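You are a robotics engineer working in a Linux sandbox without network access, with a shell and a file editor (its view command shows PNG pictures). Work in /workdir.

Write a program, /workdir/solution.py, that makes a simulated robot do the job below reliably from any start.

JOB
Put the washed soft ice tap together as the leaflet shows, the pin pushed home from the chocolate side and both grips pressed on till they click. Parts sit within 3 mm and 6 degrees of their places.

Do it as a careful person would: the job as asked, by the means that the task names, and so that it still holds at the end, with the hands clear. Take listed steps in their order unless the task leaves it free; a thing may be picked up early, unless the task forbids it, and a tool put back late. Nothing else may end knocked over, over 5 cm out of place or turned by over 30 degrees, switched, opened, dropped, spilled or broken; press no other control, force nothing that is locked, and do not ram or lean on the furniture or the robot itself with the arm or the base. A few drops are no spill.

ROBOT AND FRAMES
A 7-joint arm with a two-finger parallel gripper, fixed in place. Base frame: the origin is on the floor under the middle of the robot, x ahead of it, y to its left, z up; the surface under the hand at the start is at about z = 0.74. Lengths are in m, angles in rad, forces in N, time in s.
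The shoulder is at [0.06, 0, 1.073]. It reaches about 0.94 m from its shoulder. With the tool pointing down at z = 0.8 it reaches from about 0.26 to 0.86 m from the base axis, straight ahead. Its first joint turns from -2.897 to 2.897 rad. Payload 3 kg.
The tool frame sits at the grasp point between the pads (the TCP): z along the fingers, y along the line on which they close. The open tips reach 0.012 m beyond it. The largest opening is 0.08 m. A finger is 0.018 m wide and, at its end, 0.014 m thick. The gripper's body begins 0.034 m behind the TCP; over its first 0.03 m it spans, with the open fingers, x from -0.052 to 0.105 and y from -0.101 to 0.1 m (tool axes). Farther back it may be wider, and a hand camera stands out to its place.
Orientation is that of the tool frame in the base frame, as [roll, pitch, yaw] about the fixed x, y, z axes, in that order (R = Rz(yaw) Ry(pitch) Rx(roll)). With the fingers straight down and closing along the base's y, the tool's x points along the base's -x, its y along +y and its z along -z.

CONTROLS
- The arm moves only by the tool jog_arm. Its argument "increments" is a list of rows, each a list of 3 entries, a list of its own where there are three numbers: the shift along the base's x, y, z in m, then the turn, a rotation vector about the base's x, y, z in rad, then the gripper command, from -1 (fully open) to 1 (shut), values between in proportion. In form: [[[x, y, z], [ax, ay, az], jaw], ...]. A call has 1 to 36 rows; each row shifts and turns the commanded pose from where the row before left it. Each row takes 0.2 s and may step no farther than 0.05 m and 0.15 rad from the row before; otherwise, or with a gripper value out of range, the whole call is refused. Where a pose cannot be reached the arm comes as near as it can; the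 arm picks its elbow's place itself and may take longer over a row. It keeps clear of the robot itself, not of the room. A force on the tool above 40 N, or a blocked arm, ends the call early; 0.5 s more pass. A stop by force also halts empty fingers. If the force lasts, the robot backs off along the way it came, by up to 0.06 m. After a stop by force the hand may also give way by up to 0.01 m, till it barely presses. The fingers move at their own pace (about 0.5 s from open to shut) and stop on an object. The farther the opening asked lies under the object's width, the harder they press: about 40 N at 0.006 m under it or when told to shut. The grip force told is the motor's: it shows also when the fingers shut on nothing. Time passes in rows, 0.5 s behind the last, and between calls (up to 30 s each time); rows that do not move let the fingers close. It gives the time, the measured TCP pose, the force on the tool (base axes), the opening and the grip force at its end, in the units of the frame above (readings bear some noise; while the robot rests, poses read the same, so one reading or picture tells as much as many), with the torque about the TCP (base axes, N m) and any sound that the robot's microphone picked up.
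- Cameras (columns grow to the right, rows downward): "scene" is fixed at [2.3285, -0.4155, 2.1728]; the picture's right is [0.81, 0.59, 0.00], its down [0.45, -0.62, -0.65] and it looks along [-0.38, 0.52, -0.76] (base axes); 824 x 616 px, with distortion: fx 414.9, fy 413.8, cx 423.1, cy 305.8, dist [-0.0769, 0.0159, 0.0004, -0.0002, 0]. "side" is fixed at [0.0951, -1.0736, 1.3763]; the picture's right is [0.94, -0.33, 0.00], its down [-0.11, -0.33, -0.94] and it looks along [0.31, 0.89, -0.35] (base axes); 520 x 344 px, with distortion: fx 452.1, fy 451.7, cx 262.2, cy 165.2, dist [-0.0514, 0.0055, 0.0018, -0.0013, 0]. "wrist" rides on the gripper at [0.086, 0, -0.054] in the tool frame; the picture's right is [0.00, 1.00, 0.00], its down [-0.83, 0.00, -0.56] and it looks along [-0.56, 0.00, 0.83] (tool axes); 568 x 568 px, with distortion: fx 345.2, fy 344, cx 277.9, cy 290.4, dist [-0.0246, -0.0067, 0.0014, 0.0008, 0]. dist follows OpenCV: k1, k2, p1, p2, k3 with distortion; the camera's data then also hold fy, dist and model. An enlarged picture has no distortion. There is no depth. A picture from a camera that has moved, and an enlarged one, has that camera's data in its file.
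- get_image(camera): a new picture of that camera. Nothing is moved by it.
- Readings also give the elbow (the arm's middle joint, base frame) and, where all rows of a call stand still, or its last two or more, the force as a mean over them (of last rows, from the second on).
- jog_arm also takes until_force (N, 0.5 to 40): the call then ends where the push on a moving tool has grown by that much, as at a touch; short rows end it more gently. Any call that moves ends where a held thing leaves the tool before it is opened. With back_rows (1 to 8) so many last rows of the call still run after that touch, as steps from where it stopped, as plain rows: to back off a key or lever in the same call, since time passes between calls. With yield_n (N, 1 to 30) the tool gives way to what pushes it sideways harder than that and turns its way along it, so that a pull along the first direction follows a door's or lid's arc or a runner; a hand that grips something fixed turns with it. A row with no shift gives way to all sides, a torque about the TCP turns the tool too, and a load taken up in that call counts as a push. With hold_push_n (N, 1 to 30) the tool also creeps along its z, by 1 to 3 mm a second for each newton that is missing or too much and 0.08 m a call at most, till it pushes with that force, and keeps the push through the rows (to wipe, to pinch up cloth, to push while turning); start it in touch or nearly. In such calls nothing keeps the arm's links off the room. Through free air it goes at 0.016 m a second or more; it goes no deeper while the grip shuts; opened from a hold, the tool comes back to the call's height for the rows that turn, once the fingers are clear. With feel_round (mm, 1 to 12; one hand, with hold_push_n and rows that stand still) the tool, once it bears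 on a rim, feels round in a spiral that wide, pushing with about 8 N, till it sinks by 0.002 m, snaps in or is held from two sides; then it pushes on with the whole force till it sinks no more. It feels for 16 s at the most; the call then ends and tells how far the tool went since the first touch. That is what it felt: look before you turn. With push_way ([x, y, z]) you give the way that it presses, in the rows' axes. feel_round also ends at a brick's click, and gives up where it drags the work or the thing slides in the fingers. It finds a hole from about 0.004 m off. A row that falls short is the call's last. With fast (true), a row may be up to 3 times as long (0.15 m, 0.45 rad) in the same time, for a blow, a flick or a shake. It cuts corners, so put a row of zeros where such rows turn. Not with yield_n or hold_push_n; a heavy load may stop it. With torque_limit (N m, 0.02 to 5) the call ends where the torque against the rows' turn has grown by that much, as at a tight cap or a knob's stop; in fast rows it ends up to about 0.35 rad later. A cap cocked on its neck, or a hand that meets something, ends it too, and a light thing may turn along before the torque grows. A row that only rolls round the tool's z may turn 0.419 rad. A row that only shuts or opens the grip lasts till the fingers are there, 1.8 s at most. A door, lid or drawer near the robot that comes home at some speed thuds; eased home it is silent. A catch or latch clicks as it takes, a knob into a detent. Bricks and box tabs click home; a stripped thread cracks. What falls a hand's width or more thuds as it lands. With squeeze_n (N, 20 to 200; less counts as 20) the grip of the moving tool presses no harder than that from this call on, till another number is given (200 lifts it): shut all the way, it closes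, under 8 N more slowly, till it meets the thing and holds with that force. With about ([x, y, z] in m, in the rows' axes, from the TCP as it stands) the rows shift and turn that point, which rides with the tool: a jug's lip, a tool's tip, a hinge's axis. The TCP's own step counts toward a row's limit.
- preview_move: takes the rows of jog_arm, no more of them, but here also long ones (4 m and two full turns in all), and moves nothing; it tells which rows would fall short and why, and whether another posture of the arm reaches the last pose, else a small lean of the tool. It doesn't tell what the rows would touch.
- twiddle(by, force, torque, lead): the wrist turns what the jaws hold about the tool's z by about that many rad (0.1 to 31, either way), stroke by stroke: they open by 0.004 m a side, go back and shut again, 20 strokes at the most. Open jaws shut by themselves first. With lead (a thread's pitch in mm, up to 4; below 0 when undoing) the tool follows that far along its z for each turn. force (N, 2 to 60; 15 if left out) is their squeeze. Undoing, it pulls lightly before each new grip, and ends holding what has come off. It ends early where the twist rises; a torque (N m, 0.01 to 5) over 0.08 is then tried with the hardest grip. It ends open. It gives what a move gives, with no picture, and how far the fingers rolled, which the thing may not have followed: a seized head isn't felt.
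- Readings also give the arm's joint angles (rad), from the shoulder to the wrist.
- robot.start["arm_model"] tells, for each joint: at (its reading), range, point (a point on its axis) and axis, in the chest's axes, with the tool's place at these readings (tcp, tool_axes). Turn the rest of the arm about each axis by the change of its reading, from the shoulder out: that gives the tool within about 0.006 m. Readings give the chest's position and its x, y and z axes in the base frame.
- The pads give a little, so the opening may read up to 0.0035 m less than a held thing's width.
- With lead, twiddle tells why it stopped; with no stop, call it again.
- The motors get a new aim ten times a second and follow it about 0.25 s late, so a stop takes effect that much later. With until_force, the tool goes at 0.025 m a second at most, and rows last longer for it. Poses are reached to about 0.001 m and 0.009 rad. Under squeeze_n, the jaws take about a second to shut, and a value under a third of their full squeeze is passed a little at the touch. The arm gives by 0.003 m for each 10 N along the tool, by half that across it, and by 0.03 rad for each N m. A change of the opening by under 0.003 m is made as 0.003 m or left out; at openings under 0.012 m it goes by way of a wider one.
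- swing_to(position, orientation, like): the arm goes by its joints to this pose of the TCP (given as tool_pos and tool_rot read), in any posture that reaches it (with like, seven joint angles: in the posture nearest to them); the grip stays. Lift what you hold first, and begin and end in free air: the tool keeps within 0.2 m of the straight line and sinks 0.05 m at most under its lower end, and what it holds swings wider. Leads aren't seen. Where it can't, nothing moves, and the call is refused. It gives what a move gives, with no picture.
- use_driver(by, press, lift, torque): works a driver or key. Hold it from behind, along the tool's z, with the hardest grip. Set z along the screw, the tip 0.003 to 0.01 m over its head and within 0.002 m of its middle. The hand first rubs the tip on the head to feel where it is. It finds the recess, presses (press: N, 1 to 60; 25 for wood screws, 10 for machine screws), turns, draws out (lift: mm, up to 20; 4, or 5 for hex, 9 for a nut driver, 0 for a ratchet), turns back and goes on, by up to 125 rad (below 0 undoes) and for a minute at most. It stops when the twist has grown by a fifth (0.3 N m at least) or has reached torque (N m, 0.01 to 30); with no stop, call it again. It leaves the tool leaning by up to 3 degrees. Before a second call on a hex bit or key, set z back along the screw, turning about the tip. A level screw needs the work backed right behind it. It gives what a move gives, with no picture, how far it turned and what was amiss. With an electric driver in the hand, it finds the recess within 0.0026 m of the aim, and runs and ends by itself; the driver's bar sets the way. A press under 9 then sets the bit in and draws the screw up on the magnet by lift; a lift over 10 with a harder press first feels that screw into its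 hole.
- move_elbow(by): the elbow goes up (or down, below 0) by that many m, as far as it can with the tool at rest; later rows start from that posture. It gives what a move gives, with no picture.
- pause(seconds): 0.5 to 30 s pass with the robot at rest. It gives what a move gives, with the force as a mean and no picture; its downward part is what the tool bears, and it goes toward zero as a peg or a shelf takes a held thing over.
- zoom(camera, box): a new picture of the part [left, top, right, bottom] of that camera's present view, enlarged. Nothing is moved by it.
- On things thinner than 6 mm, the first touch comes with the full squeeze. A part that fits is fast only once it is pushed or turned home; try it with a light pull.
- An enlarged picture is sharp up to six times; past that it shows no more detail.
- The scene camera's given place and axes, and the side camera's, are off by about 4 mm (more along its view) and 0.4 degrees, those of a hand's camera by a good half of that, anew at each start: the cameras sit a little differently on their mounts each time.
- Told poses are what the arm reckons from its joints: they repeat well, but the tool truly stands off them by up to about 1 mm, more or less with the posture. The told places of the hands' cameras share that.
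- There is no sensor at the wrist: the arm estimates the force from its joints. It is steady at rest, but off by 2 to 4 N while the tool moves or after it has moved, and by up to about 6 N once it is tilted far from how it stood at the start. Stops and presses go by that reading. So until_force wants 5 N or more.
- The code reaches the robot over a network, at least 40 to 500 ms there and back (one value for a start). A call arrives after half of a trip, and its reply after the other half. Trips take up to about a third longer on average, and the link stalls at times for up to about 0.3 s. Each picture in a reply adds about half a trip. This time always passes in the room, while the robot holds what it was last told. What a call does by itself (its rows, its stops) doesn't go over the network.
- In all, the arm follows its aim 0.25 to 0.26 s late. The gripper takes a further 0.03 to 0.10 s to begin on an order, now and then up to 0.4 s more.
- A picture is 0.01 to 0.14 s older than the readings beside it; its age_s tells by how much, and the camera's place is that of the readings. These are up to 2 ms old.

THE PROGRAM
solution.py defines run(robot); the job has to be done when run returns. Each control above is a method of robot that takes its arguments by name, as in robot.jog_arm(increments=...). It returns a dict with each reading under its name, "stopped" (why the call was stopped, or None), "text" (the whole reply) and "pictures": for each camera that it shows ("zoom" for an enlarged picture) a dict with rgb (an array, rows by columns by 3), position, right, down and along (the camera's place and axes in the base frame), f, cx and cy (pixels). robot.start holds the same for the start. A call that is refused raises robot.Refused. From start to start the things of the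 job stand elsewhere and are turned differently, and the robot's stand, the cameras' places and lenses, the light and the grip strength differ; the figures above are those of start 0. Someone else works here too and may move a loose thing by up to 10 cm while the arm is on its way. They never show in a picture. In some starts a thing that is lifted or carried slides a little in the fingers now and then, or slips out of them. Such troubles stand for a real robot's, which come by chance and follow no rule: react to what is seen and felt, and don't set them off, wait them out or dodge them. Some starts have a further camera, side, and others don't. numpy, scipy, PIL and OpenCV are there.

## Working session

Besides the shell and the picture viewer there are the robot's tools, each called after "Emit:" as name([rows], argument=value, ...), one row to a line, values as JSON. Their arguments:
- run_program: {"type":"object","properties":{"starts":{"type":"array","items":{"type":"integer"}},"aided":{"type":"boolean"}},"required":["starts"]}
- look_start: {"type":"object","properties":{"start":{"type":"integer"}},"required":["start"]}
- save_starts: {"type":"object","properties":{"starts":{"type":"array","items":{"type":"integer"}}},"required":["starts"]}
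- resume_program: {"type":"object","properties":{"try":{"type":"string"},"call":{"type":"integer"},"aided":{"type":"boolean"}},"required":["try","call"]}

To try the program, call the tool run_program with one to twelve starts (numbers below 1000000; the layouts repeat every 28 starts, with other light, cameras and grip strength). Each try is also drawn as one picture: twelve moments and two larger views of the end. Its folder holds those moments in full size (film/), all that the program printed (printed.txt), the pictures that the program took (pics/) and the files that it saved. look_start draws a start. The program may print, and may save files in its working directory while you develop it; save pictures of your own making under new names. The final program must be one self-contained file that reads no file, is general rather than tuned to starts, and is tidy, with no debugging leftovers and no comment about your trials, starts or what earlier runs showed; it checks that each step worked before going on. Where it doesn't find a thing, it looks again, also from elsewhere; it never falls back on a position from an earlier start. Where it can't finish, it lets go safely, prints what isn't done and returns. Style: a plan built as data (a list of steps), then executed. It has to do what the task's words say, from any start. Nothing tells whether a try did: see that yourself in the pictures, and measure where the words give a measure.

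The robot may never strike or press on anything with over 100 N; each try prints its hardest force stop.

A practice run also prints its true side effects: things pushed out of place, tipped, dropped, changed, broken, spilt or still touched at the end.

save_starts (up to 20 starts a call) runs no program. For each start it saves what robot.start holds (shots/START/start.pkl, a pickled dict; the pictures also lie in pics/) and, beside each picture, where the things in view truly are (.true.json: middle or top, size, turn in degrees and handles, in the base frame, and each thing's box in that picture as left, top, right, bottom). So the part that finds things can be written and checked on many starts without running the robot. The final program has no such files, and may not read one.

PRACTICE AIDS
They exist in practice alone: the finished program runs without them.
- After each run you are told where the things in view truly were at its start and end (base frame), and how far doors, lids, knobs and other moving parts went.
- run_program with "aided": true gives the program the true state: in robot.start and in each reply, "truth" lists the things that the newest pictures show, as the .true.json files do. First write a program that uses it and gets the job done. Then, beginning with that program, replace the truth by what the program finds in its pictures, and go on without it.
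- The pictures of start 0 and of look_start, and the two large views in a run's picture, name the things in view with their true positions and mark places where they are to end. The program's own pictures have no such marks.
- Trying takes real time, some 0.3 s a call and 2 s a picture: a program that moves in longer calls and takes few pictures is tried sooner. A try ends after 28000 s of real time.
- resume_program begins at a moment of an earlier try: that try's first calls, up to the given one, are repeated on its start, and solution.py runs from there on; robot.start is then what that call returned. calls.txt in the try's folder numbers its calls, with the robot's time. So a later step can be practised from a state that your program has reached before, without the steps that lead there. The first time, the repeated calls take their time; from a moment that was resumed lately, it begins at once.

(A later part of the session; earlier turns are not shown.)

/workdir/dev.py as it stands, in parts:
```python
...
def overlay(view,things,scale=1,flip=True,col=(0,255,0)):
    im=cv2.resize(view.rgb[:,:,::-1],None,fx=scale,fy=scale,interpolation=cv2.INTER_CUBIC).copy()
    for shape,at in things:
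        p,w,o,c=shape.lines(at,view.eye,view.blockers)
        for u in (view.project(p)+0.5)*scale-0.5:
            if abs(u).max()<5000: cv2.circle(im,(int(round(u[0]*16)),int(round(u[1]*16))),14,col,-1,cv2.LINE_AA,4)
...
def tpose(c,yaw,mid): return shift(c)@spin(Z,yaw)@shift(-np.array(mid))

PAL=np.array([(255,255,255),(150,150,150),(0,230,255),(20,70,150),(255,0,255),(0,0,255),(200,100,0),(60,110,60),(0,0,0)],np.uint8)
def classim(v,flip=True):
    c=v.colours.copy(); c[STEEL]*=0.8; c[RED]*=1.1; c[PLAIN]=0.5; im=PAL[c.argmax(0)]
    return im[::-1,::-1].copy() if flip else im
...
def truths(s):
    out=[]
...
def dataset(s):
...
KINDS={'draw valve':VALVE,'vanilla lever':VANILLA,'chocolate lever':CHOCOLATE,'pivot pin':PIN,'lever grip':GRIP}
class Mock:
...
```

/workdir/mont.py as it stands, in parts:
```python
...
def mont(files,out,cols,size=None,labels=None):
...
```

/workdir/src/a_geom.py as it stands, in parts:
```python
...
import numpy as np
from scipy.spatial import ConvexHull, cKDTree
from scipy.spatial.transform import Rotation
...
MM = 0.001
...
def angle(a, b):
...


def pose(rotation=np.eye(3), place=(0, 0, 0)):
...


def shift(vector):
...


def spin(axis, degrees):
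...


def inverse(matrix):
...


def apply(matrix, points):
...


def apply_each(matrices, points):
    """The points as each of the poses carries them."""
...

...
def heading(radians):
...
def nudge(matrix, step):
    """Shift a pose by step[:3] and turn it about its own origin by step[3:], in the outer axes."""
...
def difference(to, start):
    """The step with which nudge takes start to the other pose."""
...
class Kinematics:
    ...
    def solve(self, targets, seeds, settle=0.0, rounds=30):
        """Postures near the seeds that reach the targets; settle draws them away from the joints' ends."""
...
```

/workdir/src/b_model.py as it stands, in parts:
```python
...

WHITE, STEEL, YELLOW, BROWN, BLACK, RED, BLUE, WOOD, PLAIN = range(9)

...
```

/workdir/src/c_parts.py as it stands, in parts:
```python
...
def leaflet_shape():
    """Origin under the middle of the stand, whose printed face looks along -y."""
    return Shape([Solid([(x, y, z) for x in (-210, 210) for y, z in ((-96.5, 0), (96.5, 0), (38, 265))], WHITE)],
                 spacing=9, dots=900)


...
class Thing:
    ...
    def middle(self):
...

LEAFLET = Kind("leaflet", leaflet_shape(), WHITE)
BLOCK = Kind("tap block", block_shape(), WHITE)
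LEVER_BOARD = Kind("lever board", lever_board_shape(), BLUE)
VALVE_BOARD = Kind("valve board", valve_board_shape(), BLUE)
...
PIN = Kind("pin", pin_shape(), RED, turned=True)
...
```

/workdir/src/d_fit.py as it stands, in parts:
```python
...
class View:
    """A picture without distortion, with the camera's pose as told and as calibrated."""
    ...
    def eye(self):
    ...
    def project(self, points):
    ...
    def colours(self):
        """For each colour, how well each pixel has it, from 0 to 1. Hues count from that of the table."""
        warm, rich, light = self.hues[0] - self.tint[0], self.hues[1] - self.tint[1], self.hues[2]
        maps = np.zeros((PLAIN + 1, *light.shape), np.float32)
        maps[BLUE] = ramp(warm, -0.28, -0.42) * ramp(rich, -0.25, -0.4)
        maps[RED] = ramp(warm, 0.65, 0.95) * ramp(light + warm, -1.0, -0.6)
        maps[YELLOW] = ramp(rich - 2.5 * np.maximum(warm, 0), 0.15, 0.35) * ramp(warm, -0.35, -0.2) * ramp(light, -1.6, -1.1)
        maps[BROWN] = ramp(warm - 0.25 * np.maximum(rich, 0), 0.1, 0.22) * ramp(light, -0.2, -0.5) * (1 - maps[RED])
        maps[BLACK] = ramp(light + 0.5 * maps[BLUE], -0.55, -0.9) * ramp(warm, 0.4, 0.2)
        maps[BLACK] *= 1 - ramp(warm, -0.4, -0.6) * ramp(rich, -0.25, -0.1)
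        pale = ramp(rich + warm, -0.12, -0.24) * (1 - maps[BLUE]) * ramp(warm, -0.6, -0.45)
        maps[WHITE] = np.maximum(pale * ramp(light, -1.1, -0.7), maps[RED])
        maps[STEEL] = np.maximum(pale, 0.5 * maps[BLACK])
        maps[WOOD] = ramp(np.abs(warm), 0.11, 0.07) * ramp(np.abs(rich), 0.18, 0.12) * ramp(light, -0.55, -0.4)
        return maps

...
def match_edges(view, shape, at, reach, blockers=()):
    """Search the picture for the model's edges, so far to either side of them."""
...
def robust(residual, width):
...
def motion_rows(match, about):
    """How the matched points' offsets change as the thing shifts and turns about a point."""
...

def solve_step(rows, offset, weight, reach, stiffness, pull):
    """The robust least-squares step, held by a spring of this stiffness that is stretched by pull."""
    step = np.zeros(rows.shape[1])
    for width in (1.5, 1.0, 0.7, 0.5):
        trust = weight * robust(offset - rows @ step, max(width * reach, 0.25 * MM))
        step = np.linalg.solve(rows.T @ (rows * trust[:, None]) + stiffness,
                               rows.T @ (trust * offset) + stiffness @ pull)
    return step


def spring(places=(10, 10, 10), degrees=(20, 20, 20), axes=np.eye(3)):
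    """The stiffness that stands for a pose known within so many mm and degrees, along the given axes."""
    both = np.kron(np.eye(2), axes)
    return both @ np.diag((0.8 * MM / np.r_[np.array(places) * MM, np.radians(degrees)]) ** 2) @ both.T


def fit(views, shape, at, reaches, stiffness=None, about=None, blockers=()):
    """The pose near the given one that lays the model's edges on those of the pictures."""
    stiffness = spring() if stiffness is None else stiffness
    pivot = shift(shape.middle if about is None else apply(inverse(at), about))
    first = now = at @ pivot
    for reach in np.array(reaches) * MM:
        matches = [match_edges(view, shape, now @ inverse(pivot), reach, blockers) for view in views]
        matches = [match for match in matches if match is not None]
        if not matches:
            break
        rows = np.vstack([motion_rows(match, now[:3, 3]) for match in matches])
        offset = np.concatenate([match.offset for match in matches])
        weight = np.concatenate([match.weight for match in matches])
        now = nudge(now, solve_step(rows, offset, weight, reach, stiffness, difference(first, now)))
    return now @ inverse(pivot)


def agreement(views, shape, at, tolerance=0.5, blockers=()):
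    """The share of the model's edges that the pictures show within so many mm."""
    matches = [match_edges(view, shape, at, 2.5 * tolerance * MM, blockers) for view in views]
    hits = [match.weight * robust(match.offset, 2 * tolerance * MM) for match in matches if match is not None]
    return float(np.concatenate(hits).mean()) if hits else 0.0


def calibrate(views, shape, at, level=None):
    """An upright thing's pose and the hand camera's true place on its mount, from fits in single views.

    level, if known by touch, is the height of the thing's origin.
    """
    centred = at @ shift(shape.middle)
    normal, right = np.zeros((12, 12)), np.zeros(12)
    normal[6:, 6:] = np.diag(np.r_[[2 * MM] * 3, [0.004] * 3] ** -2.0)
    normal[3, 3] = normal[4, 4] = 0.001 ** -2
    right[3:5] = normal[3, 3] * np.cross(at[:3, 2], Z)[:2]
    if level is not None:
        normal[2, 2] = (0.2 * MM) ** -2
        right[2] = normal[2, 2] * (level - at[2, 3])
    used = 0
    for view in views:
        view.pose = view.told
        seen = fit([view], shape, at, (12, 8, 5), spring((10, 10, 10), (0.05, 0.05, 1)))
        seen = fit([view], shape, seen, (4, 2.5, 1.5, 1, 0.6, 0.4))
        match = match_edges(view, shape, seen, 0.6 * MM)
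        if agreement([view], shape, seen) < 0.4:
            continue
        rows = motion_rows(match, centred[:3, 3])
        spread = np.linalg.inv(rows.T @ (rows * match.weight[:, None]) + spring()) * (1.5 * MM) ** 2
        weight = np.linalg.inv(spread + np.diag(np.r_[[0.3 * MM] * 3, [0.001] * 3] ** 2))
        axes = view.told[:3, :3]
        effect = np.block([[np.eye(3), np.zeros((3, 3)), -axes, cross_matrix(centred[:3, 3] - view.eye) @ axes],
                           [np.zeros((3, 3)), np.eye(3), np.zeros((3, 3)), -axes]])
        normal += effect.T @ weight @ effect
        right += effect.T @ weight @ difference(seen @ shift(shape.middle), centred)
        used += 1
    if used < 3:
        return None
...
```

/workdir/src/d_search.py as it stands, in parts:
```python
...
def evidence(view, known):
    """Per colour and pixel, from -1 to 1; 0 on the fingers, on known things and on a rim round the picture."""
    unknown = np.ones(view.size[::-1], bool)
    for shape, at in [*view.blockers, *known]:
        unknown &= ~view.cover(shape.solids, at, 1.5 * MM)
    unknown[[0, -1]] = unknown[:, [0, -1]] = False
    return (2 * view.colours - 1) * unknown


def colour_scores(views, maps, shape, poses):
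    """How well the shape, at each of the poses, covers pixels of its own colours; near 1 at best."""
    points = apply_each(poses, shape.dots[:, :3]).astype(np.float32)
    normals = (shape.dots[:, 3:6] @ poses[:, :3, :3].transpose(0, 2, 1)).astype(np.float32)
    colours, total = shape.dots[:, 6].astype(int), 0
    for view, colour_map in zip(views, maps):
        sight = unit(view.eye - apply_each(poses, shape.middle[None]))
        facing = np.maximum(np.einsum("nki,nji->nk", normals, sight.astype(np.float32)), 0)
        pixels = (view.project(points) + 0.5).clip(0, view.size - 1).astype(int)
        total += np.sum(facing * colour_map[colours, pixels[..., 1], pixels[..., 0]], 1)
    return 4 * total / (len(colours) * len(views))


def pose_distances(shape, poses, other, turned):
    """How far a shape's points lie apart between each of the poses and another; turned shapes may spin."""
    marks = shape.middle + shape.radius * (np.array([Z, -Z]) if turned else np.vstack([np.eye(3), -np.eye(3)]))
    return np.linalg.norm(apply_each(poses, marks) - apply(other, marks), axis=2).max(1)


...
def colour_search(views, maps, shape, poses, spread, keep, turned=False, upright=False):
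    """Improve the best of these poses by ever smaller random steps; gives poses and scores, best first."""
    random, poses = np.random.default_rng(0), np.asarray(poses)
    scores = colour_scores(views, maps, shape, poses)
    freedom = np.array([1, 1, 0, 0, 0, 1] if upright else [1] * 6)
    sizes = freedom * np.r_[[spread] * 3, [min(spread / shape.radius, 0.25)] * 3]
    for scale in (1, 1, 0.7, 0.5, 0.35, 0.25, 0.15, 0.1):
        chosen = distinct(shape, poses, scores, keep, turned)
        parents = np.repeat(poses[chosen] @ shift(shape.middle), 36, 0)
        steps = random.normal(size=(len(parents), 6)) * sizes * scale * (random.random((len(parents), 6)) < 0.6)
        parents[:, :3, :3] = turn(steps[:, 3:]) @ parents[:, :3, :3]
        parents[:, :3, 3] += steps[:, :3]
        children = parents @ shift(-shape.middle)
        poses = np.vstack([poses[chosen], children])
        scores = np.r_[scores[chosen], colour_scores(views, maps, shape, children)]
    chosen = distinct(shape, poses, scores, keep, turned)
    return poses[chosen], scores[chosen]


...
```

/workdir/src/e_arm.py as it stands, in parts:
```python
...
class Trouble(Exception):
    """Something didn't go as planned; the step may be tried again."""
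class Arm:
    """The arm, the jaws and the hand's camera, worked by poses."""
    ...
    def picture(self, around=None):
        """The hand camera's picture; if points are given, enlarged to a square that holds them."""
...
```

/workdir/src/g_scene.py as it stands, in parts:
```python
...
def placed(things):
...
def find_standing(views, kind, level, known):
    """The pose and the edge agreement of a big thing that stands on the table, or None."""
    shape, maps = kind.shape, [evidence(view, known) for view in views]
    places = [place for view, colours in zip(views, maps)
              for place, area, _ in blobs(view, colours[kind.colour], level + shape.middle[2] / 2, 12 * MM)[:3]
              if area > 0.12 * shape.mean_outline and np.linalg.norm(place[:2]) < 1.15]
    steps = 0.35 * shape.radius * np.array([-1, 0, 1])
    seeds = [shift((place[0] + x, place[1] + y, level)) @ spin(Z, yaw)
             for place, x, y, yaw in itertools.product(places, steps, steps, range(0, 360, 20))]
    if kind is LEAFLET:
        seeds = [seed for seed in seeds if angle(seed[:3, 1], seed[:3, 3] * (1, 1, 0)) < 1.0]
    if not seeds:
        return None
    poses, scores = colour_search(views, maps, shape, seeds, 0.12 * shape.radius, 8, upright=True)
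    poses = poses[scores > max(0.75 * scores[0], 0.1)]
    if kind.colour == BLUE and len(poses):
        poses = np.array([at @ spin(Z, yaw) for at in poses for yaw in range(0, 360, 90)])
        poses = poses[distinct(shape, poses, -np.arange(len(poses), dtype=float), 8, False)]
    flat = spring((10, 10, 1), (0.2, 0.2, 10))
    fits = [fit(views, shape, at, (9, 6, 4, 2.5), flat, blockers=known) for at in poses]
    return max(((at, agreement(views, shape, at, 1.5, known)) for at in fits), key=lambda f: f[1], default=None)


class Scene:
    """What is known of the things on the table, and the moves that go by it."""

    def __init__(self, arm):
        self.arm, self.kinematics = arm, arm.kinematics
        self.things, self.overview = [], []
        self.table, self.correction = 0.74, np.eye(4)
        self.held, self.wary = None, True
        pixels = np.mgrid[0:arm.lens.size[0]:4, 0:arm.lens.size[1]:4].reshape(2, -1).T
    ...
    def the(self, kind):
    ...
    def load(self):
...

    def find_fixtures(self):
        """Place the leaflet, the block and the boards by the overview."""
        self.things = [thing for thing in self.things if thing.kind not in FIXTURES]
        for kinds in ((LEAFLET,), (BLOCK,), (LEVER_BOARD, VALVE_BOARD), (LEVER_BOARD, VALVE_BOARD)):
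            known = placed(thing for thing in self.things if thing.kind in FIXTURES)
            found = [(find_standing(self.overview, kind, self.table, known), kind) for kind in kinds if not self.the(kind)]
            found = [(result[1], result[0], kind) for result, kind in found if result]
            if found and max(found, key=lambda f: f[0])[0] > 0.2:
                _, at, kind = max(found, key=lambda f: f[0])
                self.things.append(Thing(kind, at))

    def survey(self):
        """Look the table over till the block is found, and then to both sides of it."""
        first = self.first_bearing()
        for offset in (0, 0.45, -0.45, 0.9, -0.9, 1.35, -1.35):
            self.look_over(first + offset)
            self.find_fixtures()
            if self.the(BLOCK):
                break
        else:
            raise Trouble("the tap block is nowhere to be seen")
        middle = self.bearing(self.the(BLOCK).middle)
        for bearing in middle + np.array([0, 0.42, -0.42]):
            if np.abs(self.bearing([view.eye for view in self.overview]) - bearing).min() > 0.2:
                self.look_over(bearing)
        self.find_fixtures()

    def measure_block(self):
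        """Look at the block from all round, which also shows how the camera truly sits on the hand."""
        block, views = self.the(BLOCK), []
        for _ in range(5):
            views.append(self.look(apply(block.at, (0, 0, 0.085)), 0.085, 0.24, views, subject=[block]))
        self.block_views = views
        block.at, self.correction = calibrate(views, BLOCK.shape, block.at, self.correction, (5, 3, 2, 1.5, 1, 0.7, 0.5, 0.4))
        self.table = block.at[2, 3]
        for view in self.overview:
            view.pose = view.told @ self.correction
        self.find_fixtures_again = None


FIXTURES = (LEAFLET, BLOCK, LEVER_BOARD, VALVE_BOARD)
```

```bash
cd /workdir; python3 - <<'E'
s=open('src/d_fit.py').read()
a=s.index('def solve_step('); b=s.index('def agreement(')
s=s[:a]+'''def spring(places=(10, 10, 10), degrees=(20, 20, 20), axes=np.eye(3)):
    """The stiffness that stands for a pose known within so many mm and degrees, along the given axes."""
    both = np.kron(np.eye(2), axes)
    return both @ np.diag(np.r_[np.array(places) * MM, np.radians(degrees)] ** -2.0) @ both.T


FREE = spring()
ON_THE_TABLE = spring((15, 15, 0.01), (0.01, 0.01, 10))


def fit(views, shape, at, reaches, stiffness=FREE, about=None, blockers=()):
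    """The pose near the given one that lays the model's edges on those of the pictures.

    The edges are sought within each of the reaches (mm) in turn; a spring holds the pose at a point.
    """
    pivot = shift(shape.middle if about is None else apply(inverse(at), about))
    first = now = at @ pivot
    for reach in np.array(reaches) * MM:
        matches = [match_edges(view, shape, now @ inverse(pivot), reach, blockers) for view in views]
        matches = [match for match in matches if match is not None]
        if not matches:
            break
        rows = np.vstack([motion_rows(match, now[:3, 3]) for match in matches])
        offset = np.concatenate([match.offset for match in matches])
        weight = np.concatenate([match.weight * 30 / max(len(match.weight), 300) for match in matches])
        weight /= max(0.35 * reach, 0.15 * MM) ** 2
        step, pull = np.zeros(6), stiffness @ difference(first, now)
        for width in (1.5, 1.0, 0.7, 0.5):
            trust = weight * robust(offset - rows @ step, max(width * reach, 0.25 * MM))
            step = np.linalg.solve(rows.T @ (rows * trust[:, None]) + stiffness, rows.T @ (trust * offset) + pull)
        now = nudge(now, step)
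    return now @ inverse(pivot)


'''+s[b:]
s=s.replace('''        seen = fit([view], shape, at, (12, 8, 5), spring((10, 10, 10), (0.05, 0.05, 1)))
        seen = fit([view], shape, seen, (4, 2.5, 1.5, 1, 0.6, 0.4))
        match = match_edges(view, shape, seen, 0.6 * MM)
        if agreement([view], shape, seen) < 0.4:
            continue
        rows = motion_rows(match, centred[:3, 3])
        spread = np.linalg.inv(rows.T @ (rows * match.weight[:, None]) + spring()) * (1.5 * MM) ** 2
''','''        sideways = [view.told[:3, :2] @ (x, y) for x in (0, 5 * MM, -5 * MM) for y in (0, 5 * MM, -5 * MM)]
        seen, quality = best_fit([view], shape, [shift(step) @ at for step in sideways], (6, 4, 3, 2, 1.2, 0.7, 0.4),
                                 spring((6, 6, 6), (0.4, 0.4, 1.2)), enough=0.7)
        if quality < 0.45:
            continue
        match = match_edges(view, shape, seen, 0.6 * MM)
        rows = motion_rows(match, centred[:3, 3])
        spread = np.linalg.inv(rows.T @ (rows * match.weight[:, None]) / (1.5 * MM) ** 2 + FREE)
''')
s=s.replace('''def calibrate(views, shape, at, level=None):
    """An upright thing's pose and the hand camera's true place on its mount, from fits in single views.

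    level, if known by touch, is the height of the thing's origin.
    """''','''def best_fit(views, shape, starts, reaches, stiffness=FREE, about=None, blockers=(), enough=1.0):
    """Of the fits from these starts, the one that agrees best, or the first that agrees well enough; and how well."""
    best = (None, 0.0)
    for start in starts:
        at = fit(views, shape, start, reaches, stiffness, about, blockers)
        quality = agreement(views, shape, at, max(0.5, 0.6 * reaches[-1]), blockers)
        if best[0] is None or quality > best[1]:
            best = (at, quality)
        if quality > enough:
            break
    return best


def calibrate(views, shape, at):
    """An upright thing's pose and the hand camera's true place on its mount, from fits in single views; or None."""''')
s=s.replace('''    if level is not None:
        normal[2, 2] = (0.2 * MM) ** -2
        right[2] = normal[2, 2] * (level - at[2, 3])
''','')
open('src/d_fit.py','w').write(s)
s=open('src/g_scene.py').read()
a=s.index("    flat = spring((10, 10, 1)"); b=s.index("class Scene")
s=s[:a]+'''    return best_fit(views, shape, poses, (12, 9, 6, 4, 2.5), ON_THE_TABLE, blockers=known)


'''+s[b:]
s=s.replace('''"""The pose and the edge agreement of a big thing that stands on the table, or None."""''','''"""The pose of a big thing that stands on the table, and how well its edges agree."""''').replace('''    if not seeds:
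        return None
''','''    if not seeds:
        return None, 0.0
''')
a=s.index("    def find_fixtures"); b=s.index("    def survey")
s=s[:a]+'''    def find_fixture(self, *kinds):
        """Place, by the overview, that one of these big things whose edges agree best."""
        known = placed(thing for thing in self.things if thing.kind in FIXTURES and thing.kind not in kinds)
        found = [(*find_standing(self.overview, kind, self.table, known), kind) for kind in kinds]
        at, quality, kind = max(found, key=lambda result: result[1])
        if quality > 0.2:
            self.things = [thing for thing in self.things if thing.kind not in kinds] + [Thing(kind, at)]
        return kind

    def find_fixtures(self, block=True):
        self.find_fixture(LEAFLET)
        if block:
            self.find_fixture(BLOCK)
            self.find_fixture(LEAFLET)
        self.find_fixture(VALVE_BOARD if self.find_fixture(LEVER_BOARD, VALVE_BOARD) is LEVER_BOARD else LEVER_BOARD)

'''+s[b:]
a=s.index("        self.block_views = views"); b=s.index("FIXTURES = (")
s=s[:a]+'''        result = calibrate(views, BLOCK.shape, block.at)
        if result is None:
            raise Trouble("the tap block doesn't look as it should")
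        block.at, self.correction = result
        self.table = block.at[2, 3]
        for view in self.overview:
            view.pose = view.told @ self.correction
        self.find_fixtures(block=False)


'''+s[b:]
open('src/g_scene.py','w').write(s)
E
cat > t10.py <<'E'
from dev import *
for s in (0,1,2,4,6,7,8,9,11,13,16,17,18):
    t0=time.time();D=dataset(s); t=[t for t in D['truth'] if 'block' in t['name']][0]; T=tpose(t['centre'][:2]+[0.74],t['yaw'],[0,0,0])
    sc=Scene(Arm(Mock(s))); sc.overview=D['over']
    for v in D['over']: v.pose=v.told
    sc.find_fixtures(); a0=sc.the(BLOCK).at
    at,c=calibrate(D['block'],BLOCK.shape,a0)
    for v in D['block']: v.pose=v.told@c
    sc.correction=c; sc.table=at[2,3]
    for v in D['over']: v.pose=v.told@c
    sc.the(BLOCK).at=at; sc.find_fixtures(False)
    out=''
    for th in sc.things:
        t=[t for t in D['truth']+truths(s) if th.kind.name in t['name']]
        if t and th.kind is not BLOCK: out+=f" {th.kind.name[:5]} {((th.at[:2,3]-t[0]['centre'][:2])*1000).round()} {(np.degrees(np.arctan2(th.at[1,0],th.at[0,0]))-t[0]['yaw']+180)%360-180:.0f}"
    print(s,difference(c,np.eye(4))*1000,difference(at,T)[[0,1,2,5]]*1000,np.array([agreement([v],BLOCK.shape,at,0.3) for v in D['block']]),out,round(time.time()-t0))
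    f=sorted(glob.glob(f'/workdir/runs/*_start{s}/data.pkl'))[-1]; E=pickle.load(open(f,'rb')); E['corr']=c; E['table']=at[2,3]; E['things']=[(t.kind.name,t.at) for t in sc.things]; pickle.dump(E,open(f,'wb'))
E
python3 t10.py
```

```text
0 [-0.62 -0.79 -2.66 -1.19 -0.22 -0.05] [-0.69 -0.35  0.64 -5.92] [0.82 0.73 0.53 0.73 0.69]  leafl [ 1. 16.] 0 lever [-2.  1.] -0 valve [-1. -1.] -0 7
1 [ 0.57 -2.38 -2.77  3.05  1.24  0.92] [0.5  0.34 0.88 6.79] [0.83 0.84 0.81 0.73 0.81]  leafl [-10.  15.] 0 lever [-1. -0.] -0 valve [-2. -0.] 0 6
2 [ 0.72  0.61  3.1  -0.54  0.09 -1.26] [ 1.07 -0.21  0.8  -1.14] [0.76 0.69 0.72 0.76 0.75]  leafl [-7. 15.] -0 lever [ 0. -1.] -0 valve [ 1. -3.] -0 6
4 [ 1.12 -0.83  2.56 -1.47  2.34  3.29] [-0.78 -1.29  1.08 -5.45] [0.83 0.82 0.74 0.78 0.7 ]  leafl [ 5. 14.] 0 lever [-0. -2.] -0 valve [-0. -2.] -90 6
6 [-1.23 -0.77  0.68  1.56 -2.36 -0.19] [0.54 0.37 1.58 4.78] [0.8  0.77 0.75 0.78 0.65]  leafl [-9. 21.] 3 valve [ 1. -4.] 0 lever [-1. -0.] -1 5
7 [ 1.4   1.86  5.97 -0.65  1.81 -0.46] [ 0.97  0.95  1.21 -8.28] [0.78 0.63 0.75 0.77 0.61]  leafl [5. 5.] -1 lever [ 0. -0.] -0 valve [ 0. -2.] 1 6
8 [-1.77  0.49  0.7  -0.24 -2.8  -1.39] [ -1.25   0.1    1.4  -10.13] [0.81 0.78 0.76 0.8  0.75]  leafl [24.  3.] -10 lever [-3. -0.] -1 valve [-4. -1.] 1 6
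9 [-0.26 -0.28  0.01  1.54  0.68  0.84] [ 1.19 -0.41 -0.22  2.95] [0.74 0.76 0.77 0.83 0.78]  leafl [22.  0.] -7 lever [ 1. -1.] -1 valve [ 2. -2.] -0 6
11 [-0.63 -1.81  1.54 -1.96  0.76 -0.19] [ 1.5   0.22  1.71 -7.59] [0.82 0.78 0.78 0.6  0.58]  leafl [-5. 13.] -0 lever [ 1. -1.] -1 valve [ 1. -1.] 0 6
13 [ 1.12 -1.31 -4.51 -1.38 -0.52 -2.86] [ 0.55  0.41  0.67 -8.81] [0.74 0.76 0.76 0.67 0.74]  leafl [ 3. 14.] -1 lever [-1. -0.] -0 valve [-1. -4.] 1 5
16 [ 0.1  -1.19  1.56  3.45 -0.58 -1.43] [-0.41  1.01  1.04 -5.98] [0.83 0.79 0.78 0.79 0.74]  leafl [ 1. 21.] -0 lever [-1.  2.] -0 valve [-2.  2.] 1 5
17 [-0.2  -0.65  2.48  3.24  0.91  1.79] [-1.11  1.7   1.35  0.89] [0.81 0.72 0.8  0.74 0.77]  leafl [-12.  15.] -0 lever [-1.  1.] -0 valve [-3. -0.] 0 5
18 [-1.2   1.78 -0.4  -4.15  1.3   2.82] [ 0.98  1.09  0.02 -7.12] [0.65 0.54 0.73 0.71 0.68]  leafl [-8. 15.] 0 lever [-1. -1.] 0 valve [-0. -2.] -89 5
```

```bash
cd /workdir; cat > t11.py <<'E'
from dev import *
ims=[]
for s in (0,8,9):
    D=dataset(s); t=[t for t in D['truth']+truths(s) if 'leaflet' in t['name']][0]; print(t)
    T=tpose(t['centre'][:2]+[0.74],t['yaw'],[0,0,0]); L=[t for t in D['things'] if t.kind is LEAFLET]
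    for v in D['over'][:3]:
        a=overlay(v,placed(L),flip=False); v2=View(dict(rgb=a[:,:,::-1],f=v.f,cx=v.centre[0],cy=v.centre[1],along=v.pose[:3,2],down=v.pose[:3,1],position=v.eye))
        ims.append(overlay(v2,[(LEAFLET.shape,T)],col=(255,0,255))[:300])
mont(ims,'v/a.png',3)
E
python3 t11.py
```

```text
{'name': 'soft ice tap leaflet', 'centre': [0.896, 0.181, 0.873], 'size': [0.42, 0.193, 0.265], 'yaw': -91.0, 'tilt': 0, 'foot_top_z': [0.74, 1.005]}
{'name': 'soft ice tap leaflet', 'centre': [0.895, 0.144, 0.873], 'size': [0.42, 0.193, 0.265], 'yaw': -84.0, 'tilt': 0, 'foot_top_z': [0.74, 1.005]}
{'name': 'soft ice tap leaflet', 'centre': [0.923, 0.195, 0.873], 'size': [0.42, 0.193, 0.265], 'yaw': -95.0, 'tilt': 0, 'foot_top_z': [0.74, 1.005]}
```

View /workdir/v/a.png

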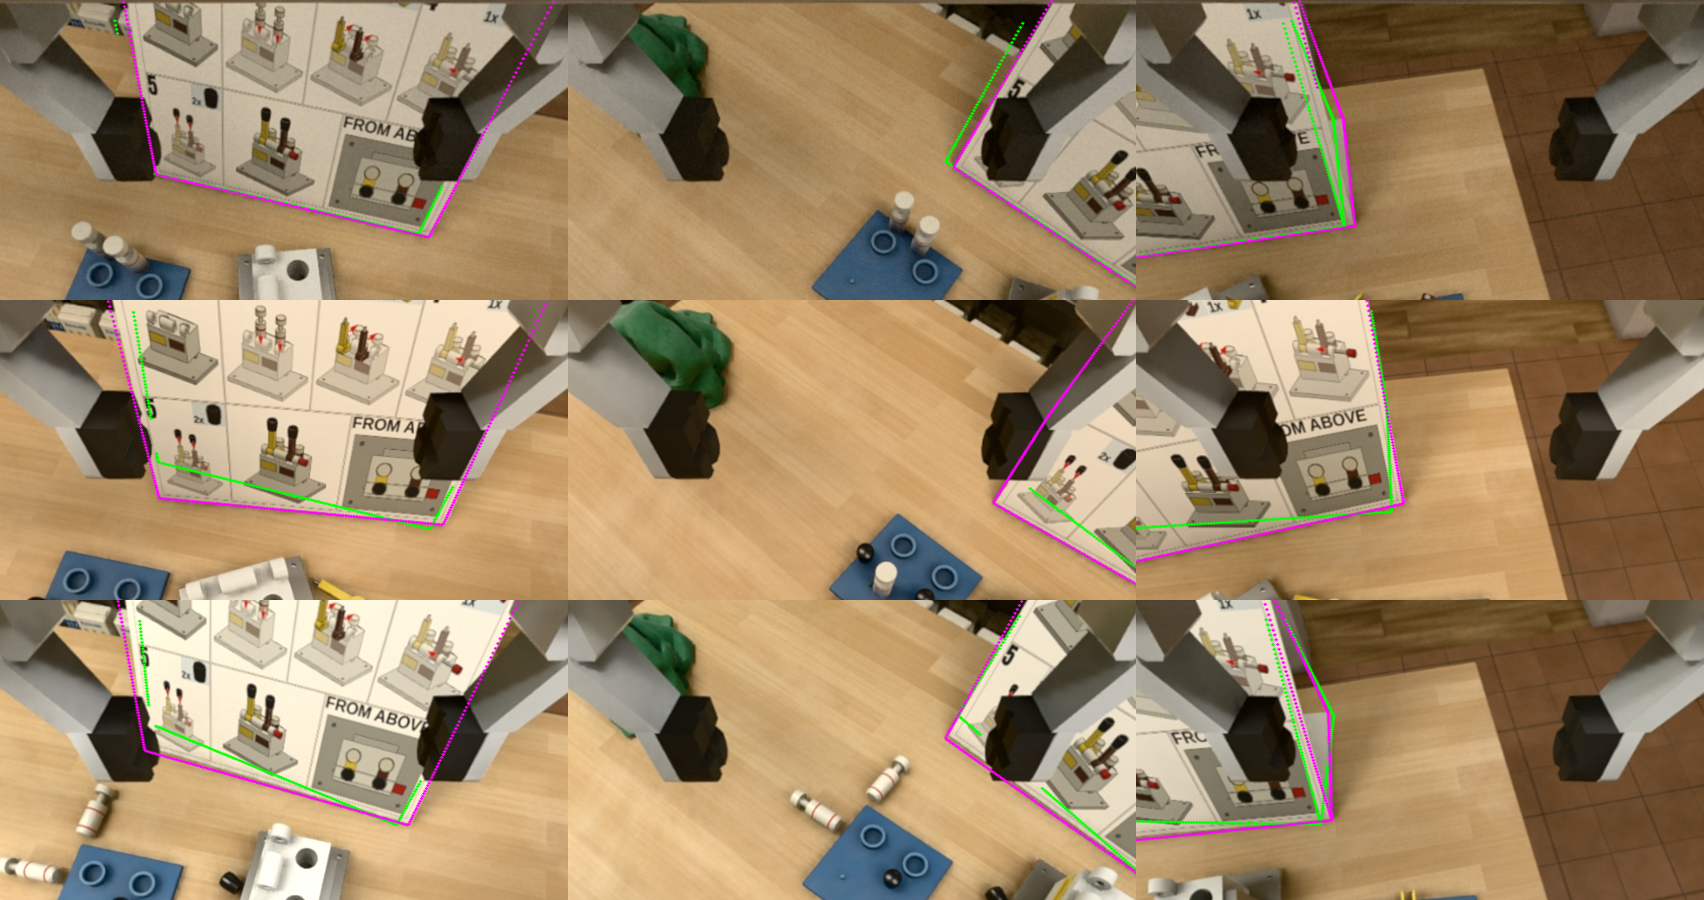

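```bash
cd /workdir; python3 - <<'E'
s=open('src/d_search.py').read()
a=s.index('def colour_scores('); b=s.index('def pose_distances(')
s=s[:a]+'''def colour_scores(views, maps, shape, poses, near):
    """How much of its own colours the shape covers at each of the poses; about 1 at best if it is near this place."""
    points = (apply_each(poses, shape.dots[:, :3]) - near).astype(np.float32)
    normals = (shape.dots[:, 3:6] @ poses[:, :3, :3].transpose(0, 2, 1)).astype(np.float32)
    colours, total = shape.dots[:, 6].astype(int), 0
    for view, colour_map in zip(views, maps):
        sight = (view.eye - near).astype(np.float32) - points
        size = np.maximum(np.einsum("nki,nki->nk", normals, sight), 0) * np.einsum("nki,nki->nk", sight, sight) ** -1.5
        pixels = (view.project(points + near) + 0.5).clip(0, view.size - 1).astype(int)
        total += np.sum(size * colour_map[colours, pixels[..., 1], pixels[..., 0]], 1) * np.sum((view.eye - near) ** 2)
    return 4 * total / (len(colours) * len(views))


'''+s[b:]
s=s.replace('''    scores = colour_scores(views, maps, shape, poses)
''','''    near = np.median(apply_each(poses, shape.middle[None])[:, 0], 0)
    scores = colour_scores(views, maps, shape, poses, near)
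''').replace("colour_scores(views, maps, shape, children)","colour_scores(views, maps, shape, children, near)")
open('src/d_search.py','w').write(s)
E
python3 t10.py | sed 's/\[[^]]*\] \[[^]]*\] \[[^]]*\]//'
```

```text
0   leafl [ 1. -0.] 0 lever [-2.  1.] -0 valve [-1. -1.] -0 6
1   leafl [2. 4.] 0 lever [-1. -0.] -0 valve [-2. -0.] 0 6
2   leafl [-7. 15.] -0 lever [ 0. -1.] -0 valve [ 1. -3.] -0 6
4   leafl [ 5. 14.] 0 lever [-0. -2.] -0 valve [-0. -2.] -90 6
6   leafl [4. 2.] -0 lever [-0. -1.] 180 valve [ 1. -4.] -0 6Traceback (most recent call last):
  File "/workdir/t10.py", line 6, in <module>
    sc.find_fixtures(); a0=sc.the(BLOCK).at
                           ^^^^^^^^^^^^^^^^
AttributeError: 'NoneType' object has no attribute 'at'
```

```bash
cd /workdir; python3 - <<'E'
s=open('src/b_model.py').read()
s=s.replace("WHITE, STEEL, YELLOW, BROWN, BLACK, RED, BLUE, WOOD, PLAIN = range(9)","WHITE, STEEL, YELLOW, BROWN, BLACK, RED, BLUE, WOOD, PAPER, PLAIN = range(10)")
open('src/b_model.py','w').write(s)
s=open('src/c_parts.py').read()
s=s.replace("(38, 265))], WHITE)]","(38, 265))], PAPER)]").replace('leaflet_shape(), WHITE)','leaflet_shape(), PAPER)')
open('src/c_parts.py','w').write(s)
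s=open('src/d_fit.py').read()
s=s.replace("        maps[STEEL] = np.maximum(pale, 0.5 * maps[BLACK])\n","        maps[STEEL] = np.maximum(pale, 0.5 * maps[BLACK])\n        maps[PAPER] = cv2.medianBlur(pale.astype(np.float32), 5)\n")
open('src/d_fit.py','w').write(s)
s=open('dev.py').read()
s=s.replace("(60,110,60),(0,0,0)]","(60,110,60),(0,0,0),(0,0,0)]").replace("c[PLAIN]=0.5;","c[PLAIN]=0.5; c[PAPER]=0;")
open('dev.py','w').write(s)
E
cat > t11.py <<'E'
from dev import *
D=dataset(7); sc=Scene(Arm(Mock(7))); sc.overview=D['over']
for v in D['over']: v.pose=v.told
sc.find_fixture(LEAFLET)
print(find_standing(sc.overview,BLOCK,0.74,placed(sc.things)))
mont([overlay(v,placed(sc.things)) for v in D['over']]+[classim(v) for v in D['over']],'v/a.png',3,size=(450,450))
E
python3 t11.py
```

```text
(None, 0.0)
```

View /workdir/v/a.png

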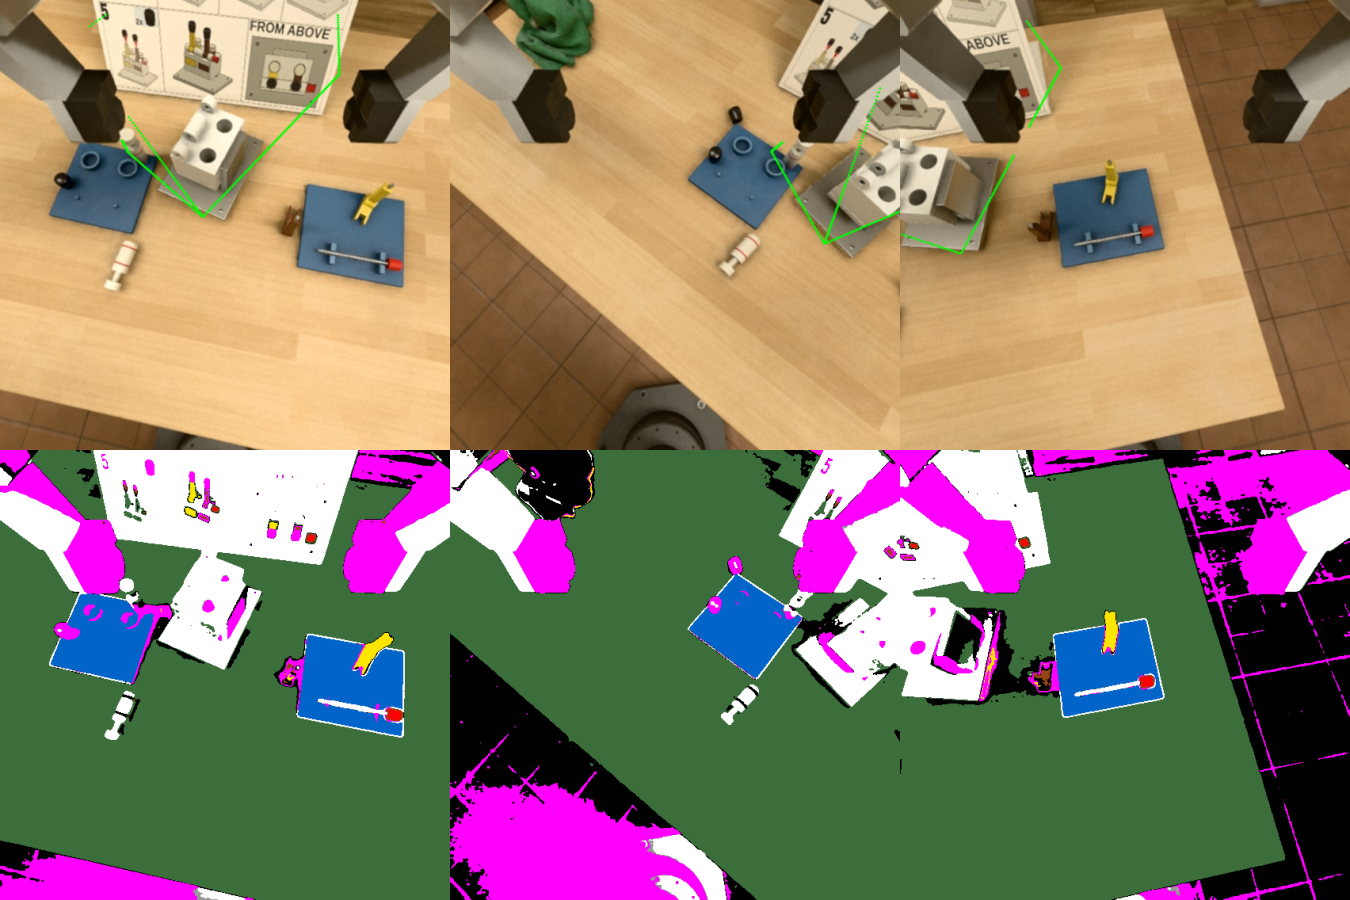

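```bash
cd /workdir; python3 - <<'E'
s=open('src/d_search.py').read()
s=s.replace('''    """Per colour and pixel, from -1 to 1; 0 on the fingers, on known things and on a rim round the picture."""''','''    """Per colour and pixel: 1 where it shows, -2 on bare ground, 0 on the fingers, known things and the picture's rim."""''')
s=s.replace('''    return (2 * view.colours - 1) * unknown''','''    ground = np.maximum(view.colours[WOOD], view.colours[BLUE])
    return (view.colours - (1 - view.colours) * (0.4 + 1.6 * ground)) * unknown''')
open('src/d_search.py','w').write(s)
E
python3 t10.py | sed 's/\[[^]]*\] \[[^]]*\] \[[^]]*\]//'
cat >> src/d_search.py <<'E'


def attitudes(turned):
    """Rotations that are spread over all the ways a part can lie."""
    if turned:
        return [np.eye(4), spin(X, 180), *(spin(Z, yaw) @ spin(X, tilt)
                                           for tilt in (45, 90, 135) for yaw in range(0, 360, 20))]
    faces = [np.eye(4), *(spin(X, tilt) for tilt in range(45, 360, 45)), *(spin(Y, tilt) for tilt in (90, -90)),
             *(spin(Y, lean) @ spin(X, tilt) for lean in (45, -45) for tilt in range(0, 360, 90))]
    return [spin(Z, yaw) @ face for face in faces for yaw in range(0, 360, 20)]


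def likely_middles(views, maps, kind, place, reach, floor):
    """Points round a place that have the part's colour in all the views, over about the part's thickness."""
    axes = np.arange(-reach, reach, 3 * MM), np.arange(-reach, reach, 3 * MM), np.arange(0, 0.09, 3 * MM)
    grid = np.stack(np.meshgrid(*axes, indexing="ij"), -1) + (place[0], place[1], max(floor, place[2] - 0.045))
    filled = np.ones(grid.shape[:3], np.float32)
    for view, colour_map in zip(views, maps):
        pixels = (view.project(grid) + 0.5).clip(0, view.size - 1).astype(int)
        filled *= (colour_map[kind.colour, pixels[..., 1], pixels[..., 0]] + 0.4).clip(0, 1)
    filled = ndimage.gaussian_filter(filled, 2.5)
    peaks = np.argwhere((filled == ndimage.maximum_filter(filled, 5)) & (filled > 0.35 * filled.max()))
    return [grid[tuple(peak)] for peak in sorted(peaks, key=lambda peak: -filled[tuple(peak)])[:4]]


def recognise(views, kind, place, reach, floor, known):
    """The pose of a part that lies near a place, and how well the pictures bear it out."""
    shape, maps = kind.shape, [evidence(view, known) for view in views]
    anchors = shape.dots[shape.dots[:, 6] == kind.colour, :3].mean(0, keepdims=True)
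    seeds = [shift(middle) @ attitude @ shift(-anchor) for middle in likely_middles(views, maps, kind, place, reach, floor)
             for attitude in attitudes(kind.turned) for anchor in anchors]
    if not seeds:
        return None, 0.0
    poses, scores = colour_search(views, maps, shape, seeds, 6 * MM, 14, kind.turned)
    poses = poses[scores > max(0.6 * scores[0], 0.1)][:8]
    if kind.turned:
        flip = shift(shape.middle) @ spin(X, 180) @ shift(-shape.middle)
        poses = [*poses, *(at @ flip for at in poses[:2])]
    return best_fit(views, shape, poses, (5, 3.5, 2.5, 1.5, 1, 0.6), blockers=known)
E
sed -i 's/^from scipy.spatial import ConvexHull/from scipy import ndimage\nfrom scipy.spatial import ConvexHull/' src/a_geom.py
cat > t12.py <<'E'
from dev import *
ims=[];res={}
for s in map(int,sys.argv[1:]):
    D=dataset(s); known=placed(t for t in D['things'] if t.kind.colour!=BLUE); out=f'{s}:'
    for i,(t,vs) in enumerate(D['parts']):
        k=KINDS[t['name']]; t0=time.time()
        others=[(KINDS[u['name']].shape,tpose(u['centre'],0,KINDS[u['name']].shape.middle)) for u,_ in D['parts'] if u is not t and u['name']==t['name'] and u['tilt']==0]
        c=np.array(t['centre'])
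        if k is PIN: c=c+0.054*heading(np.radians(t['yaw']))
        at,q=recognise(vs,k,np.r_[c[:2]+0.008,0.77],0.04,D['table'],known+others)
        if at is None: e=np.ones(3); tilt=0
        else: e=apply(at,k.shape.middle)-t['centre']-Z*(D['table']-0.74); tilt=np.degrees(angle(at[:3,2],Z))
        bad=np.linalg.norm(e)>0.003 or abs(tilt-(90 if k is PIN else t['tilt']))>5
        out+=f" {k.name[:4]} {q:.2f}"+(f" BAD{(e*1000).round()} {tilt:.0f}/{t['tilt']}" if bad else '')
        res[s,i]=(at,q,bad)
        if bad:
            for v in vs: ims+=[overlay(v,[(k.shape,at)] if at is not None else []),classim(v)]
    print(out,round(time.time()-t0,1),flush=True)
pickle.dump(res,open('res.pkl','wb'))
if ims: mont(ims[:32],'v/a.png',8,size=(240,240))
E
python3 t12.py 0 1 2 4 6 7 8 9 11 13 16 17 18
```

```text
0   leafl [ 1. -0.] 0 lever [-2.  1.] -0 valve [-1. -1.] -0 6
1   leafl [2. 4.] 0 lever [-1. -0.] -0 valve [-2. -0.] 0 6
2   leafl [-7. 15.] -0 lever [ 0. -1.] -0 valve [ 1. -4.] 0 6
4   leafl [ 5. 14.] 0 lever [-0. -2.] -0 valve [-0. -2.] -90 6
6   leafl [4. 2.] -0 lever [-1. -0.] -1 valve [ 0. -4.] -0 6
0: choc 0.49 BAD[ -2.  -4. -10.] 3/0 pin 0.79 vani 0.81 grip 0.88 valv 0.93 valv 0.89 grip 0.85 0.3
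1: choc 0.62 BAD[ -0.   6. -11.] 1/0 pin 0.55 BAD[ 48. -28. -49.] 154/11 vani 0.48 BAD[-3.  5. -4.] 3/0 valv 0.88 grip 0.90 grip 0.92 valv 0.86 0.3
2: choc 0.51 BAD[ 4. -1. -5.] 2/0 pin 0.53 BAD[ 26.  -4. -39.] 138/11 vani 0.42 BAD[ 7.  3. -6.] 79/75 valv 0.95 grip 0.86 valv 0.85 grip 0.87 0.3
4: pin 0.52 BAD[ -3. -58. -57.] 178/11 choc 0.58 BAD[  2.   3. -15.] 5/0 vani 0.33 BAD[-26. -16. -24.] 171/92 grip 0.86 grip 0.90 valv 0.92 valv 0.00 BAD[1000. 1000. 1000.] 0/0 0.2
6: choc 0.90 pin 0.43 BAD[ 21.  -3. -37.] 135/11 vani 0.47 BAD[ -1.   2. -10.] 14/0 valv 0.68 grip 0.90 valv 0.87 grip 0.85 0.3
7: pin 0.42 BAD[  8. -18. -39.] 134/11 vani 0.93 choc 0.00 BAD[1000. 1000. 1000.] 0/0 valv 0.48 BAD[-0.  1. 10.] 177/0 valv 0.87 BAD[ 3.  1. -1.] 90/90 grip 0.89 grip 0.92 0.3
8: pin 0.53 BAD[  9. -16. -36.] 133/11 choc 0.44 BAD[  6.  -9. -60.] 156/0 vani 0.39 BAD[ 16.   1. -14.] 79/92 grip 0.88 valv 0.94 grip 0.91 valv 0.85 0.4
9: choc 0.39 BAD[-6.  9. -4.] 13/0 pin 0.48 BAD[ 12. -22. -37.] 135/11 vani 0.95 grip 0.83 grip 0.92 valv 0.87 valv 0.85 BAD[ 2. -2. -1.] 90/90 0.4
11: pin 0.42 BAD[ 54. -69. -41.] 144/11 vani 0.94 choc 0.49 BAD[ 1. -0. -9.] 9/0 grip 0.85 valv 0.58 BAD[ 4. -1.  2.] 1/0 grip 0.74 valv 0.91 0.4
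13: pin 0.80 vani 0.87 choc 0.36 BAD[ 14. -12. -15.] 90/83 valv 0.33 BAD[-20.   2.   9.] 139/0 valv 0.32 BAD[ 5. -4. 30.] 34/0 grip 0.90 grip 0.88 0.3
16: pin 0.61 BAD[  5. -12. -36.] 132/11 choc 0.46 BAD[-18.  19.  -7.] 8/0 vani 0.41 BAD[13. 12. -7.] 140/92 valv 0.96 valv 0.92 grip 0.94 grip 0.95 0.3
17: choc 0.39 BAD[-21.  12.  -2.] 2/0 pin 0.48 BAD[ 19.  -3. -35.] 134/11 vani 0.94 valv 0.00 BAD[1000. 1000. 1000.] 0/0 grip 0.82 grip 0.80 valv 0.87 0.4
18: pin 0.78 vani 0.93 choc 0.63 BAD[ 1.  1. -9.] 7/0 grip 0.92 grip 0.91 valv 0.82 valv 0.92 0.3Traceback (most recent call last):
  File "/workdir/t10.py", line 7, in <module>
    at,c=calibrate(D['block'],BLOCK.shape,a0)
    ^^^^
TypeError: cannot unpack non-iterable NoneType object
```

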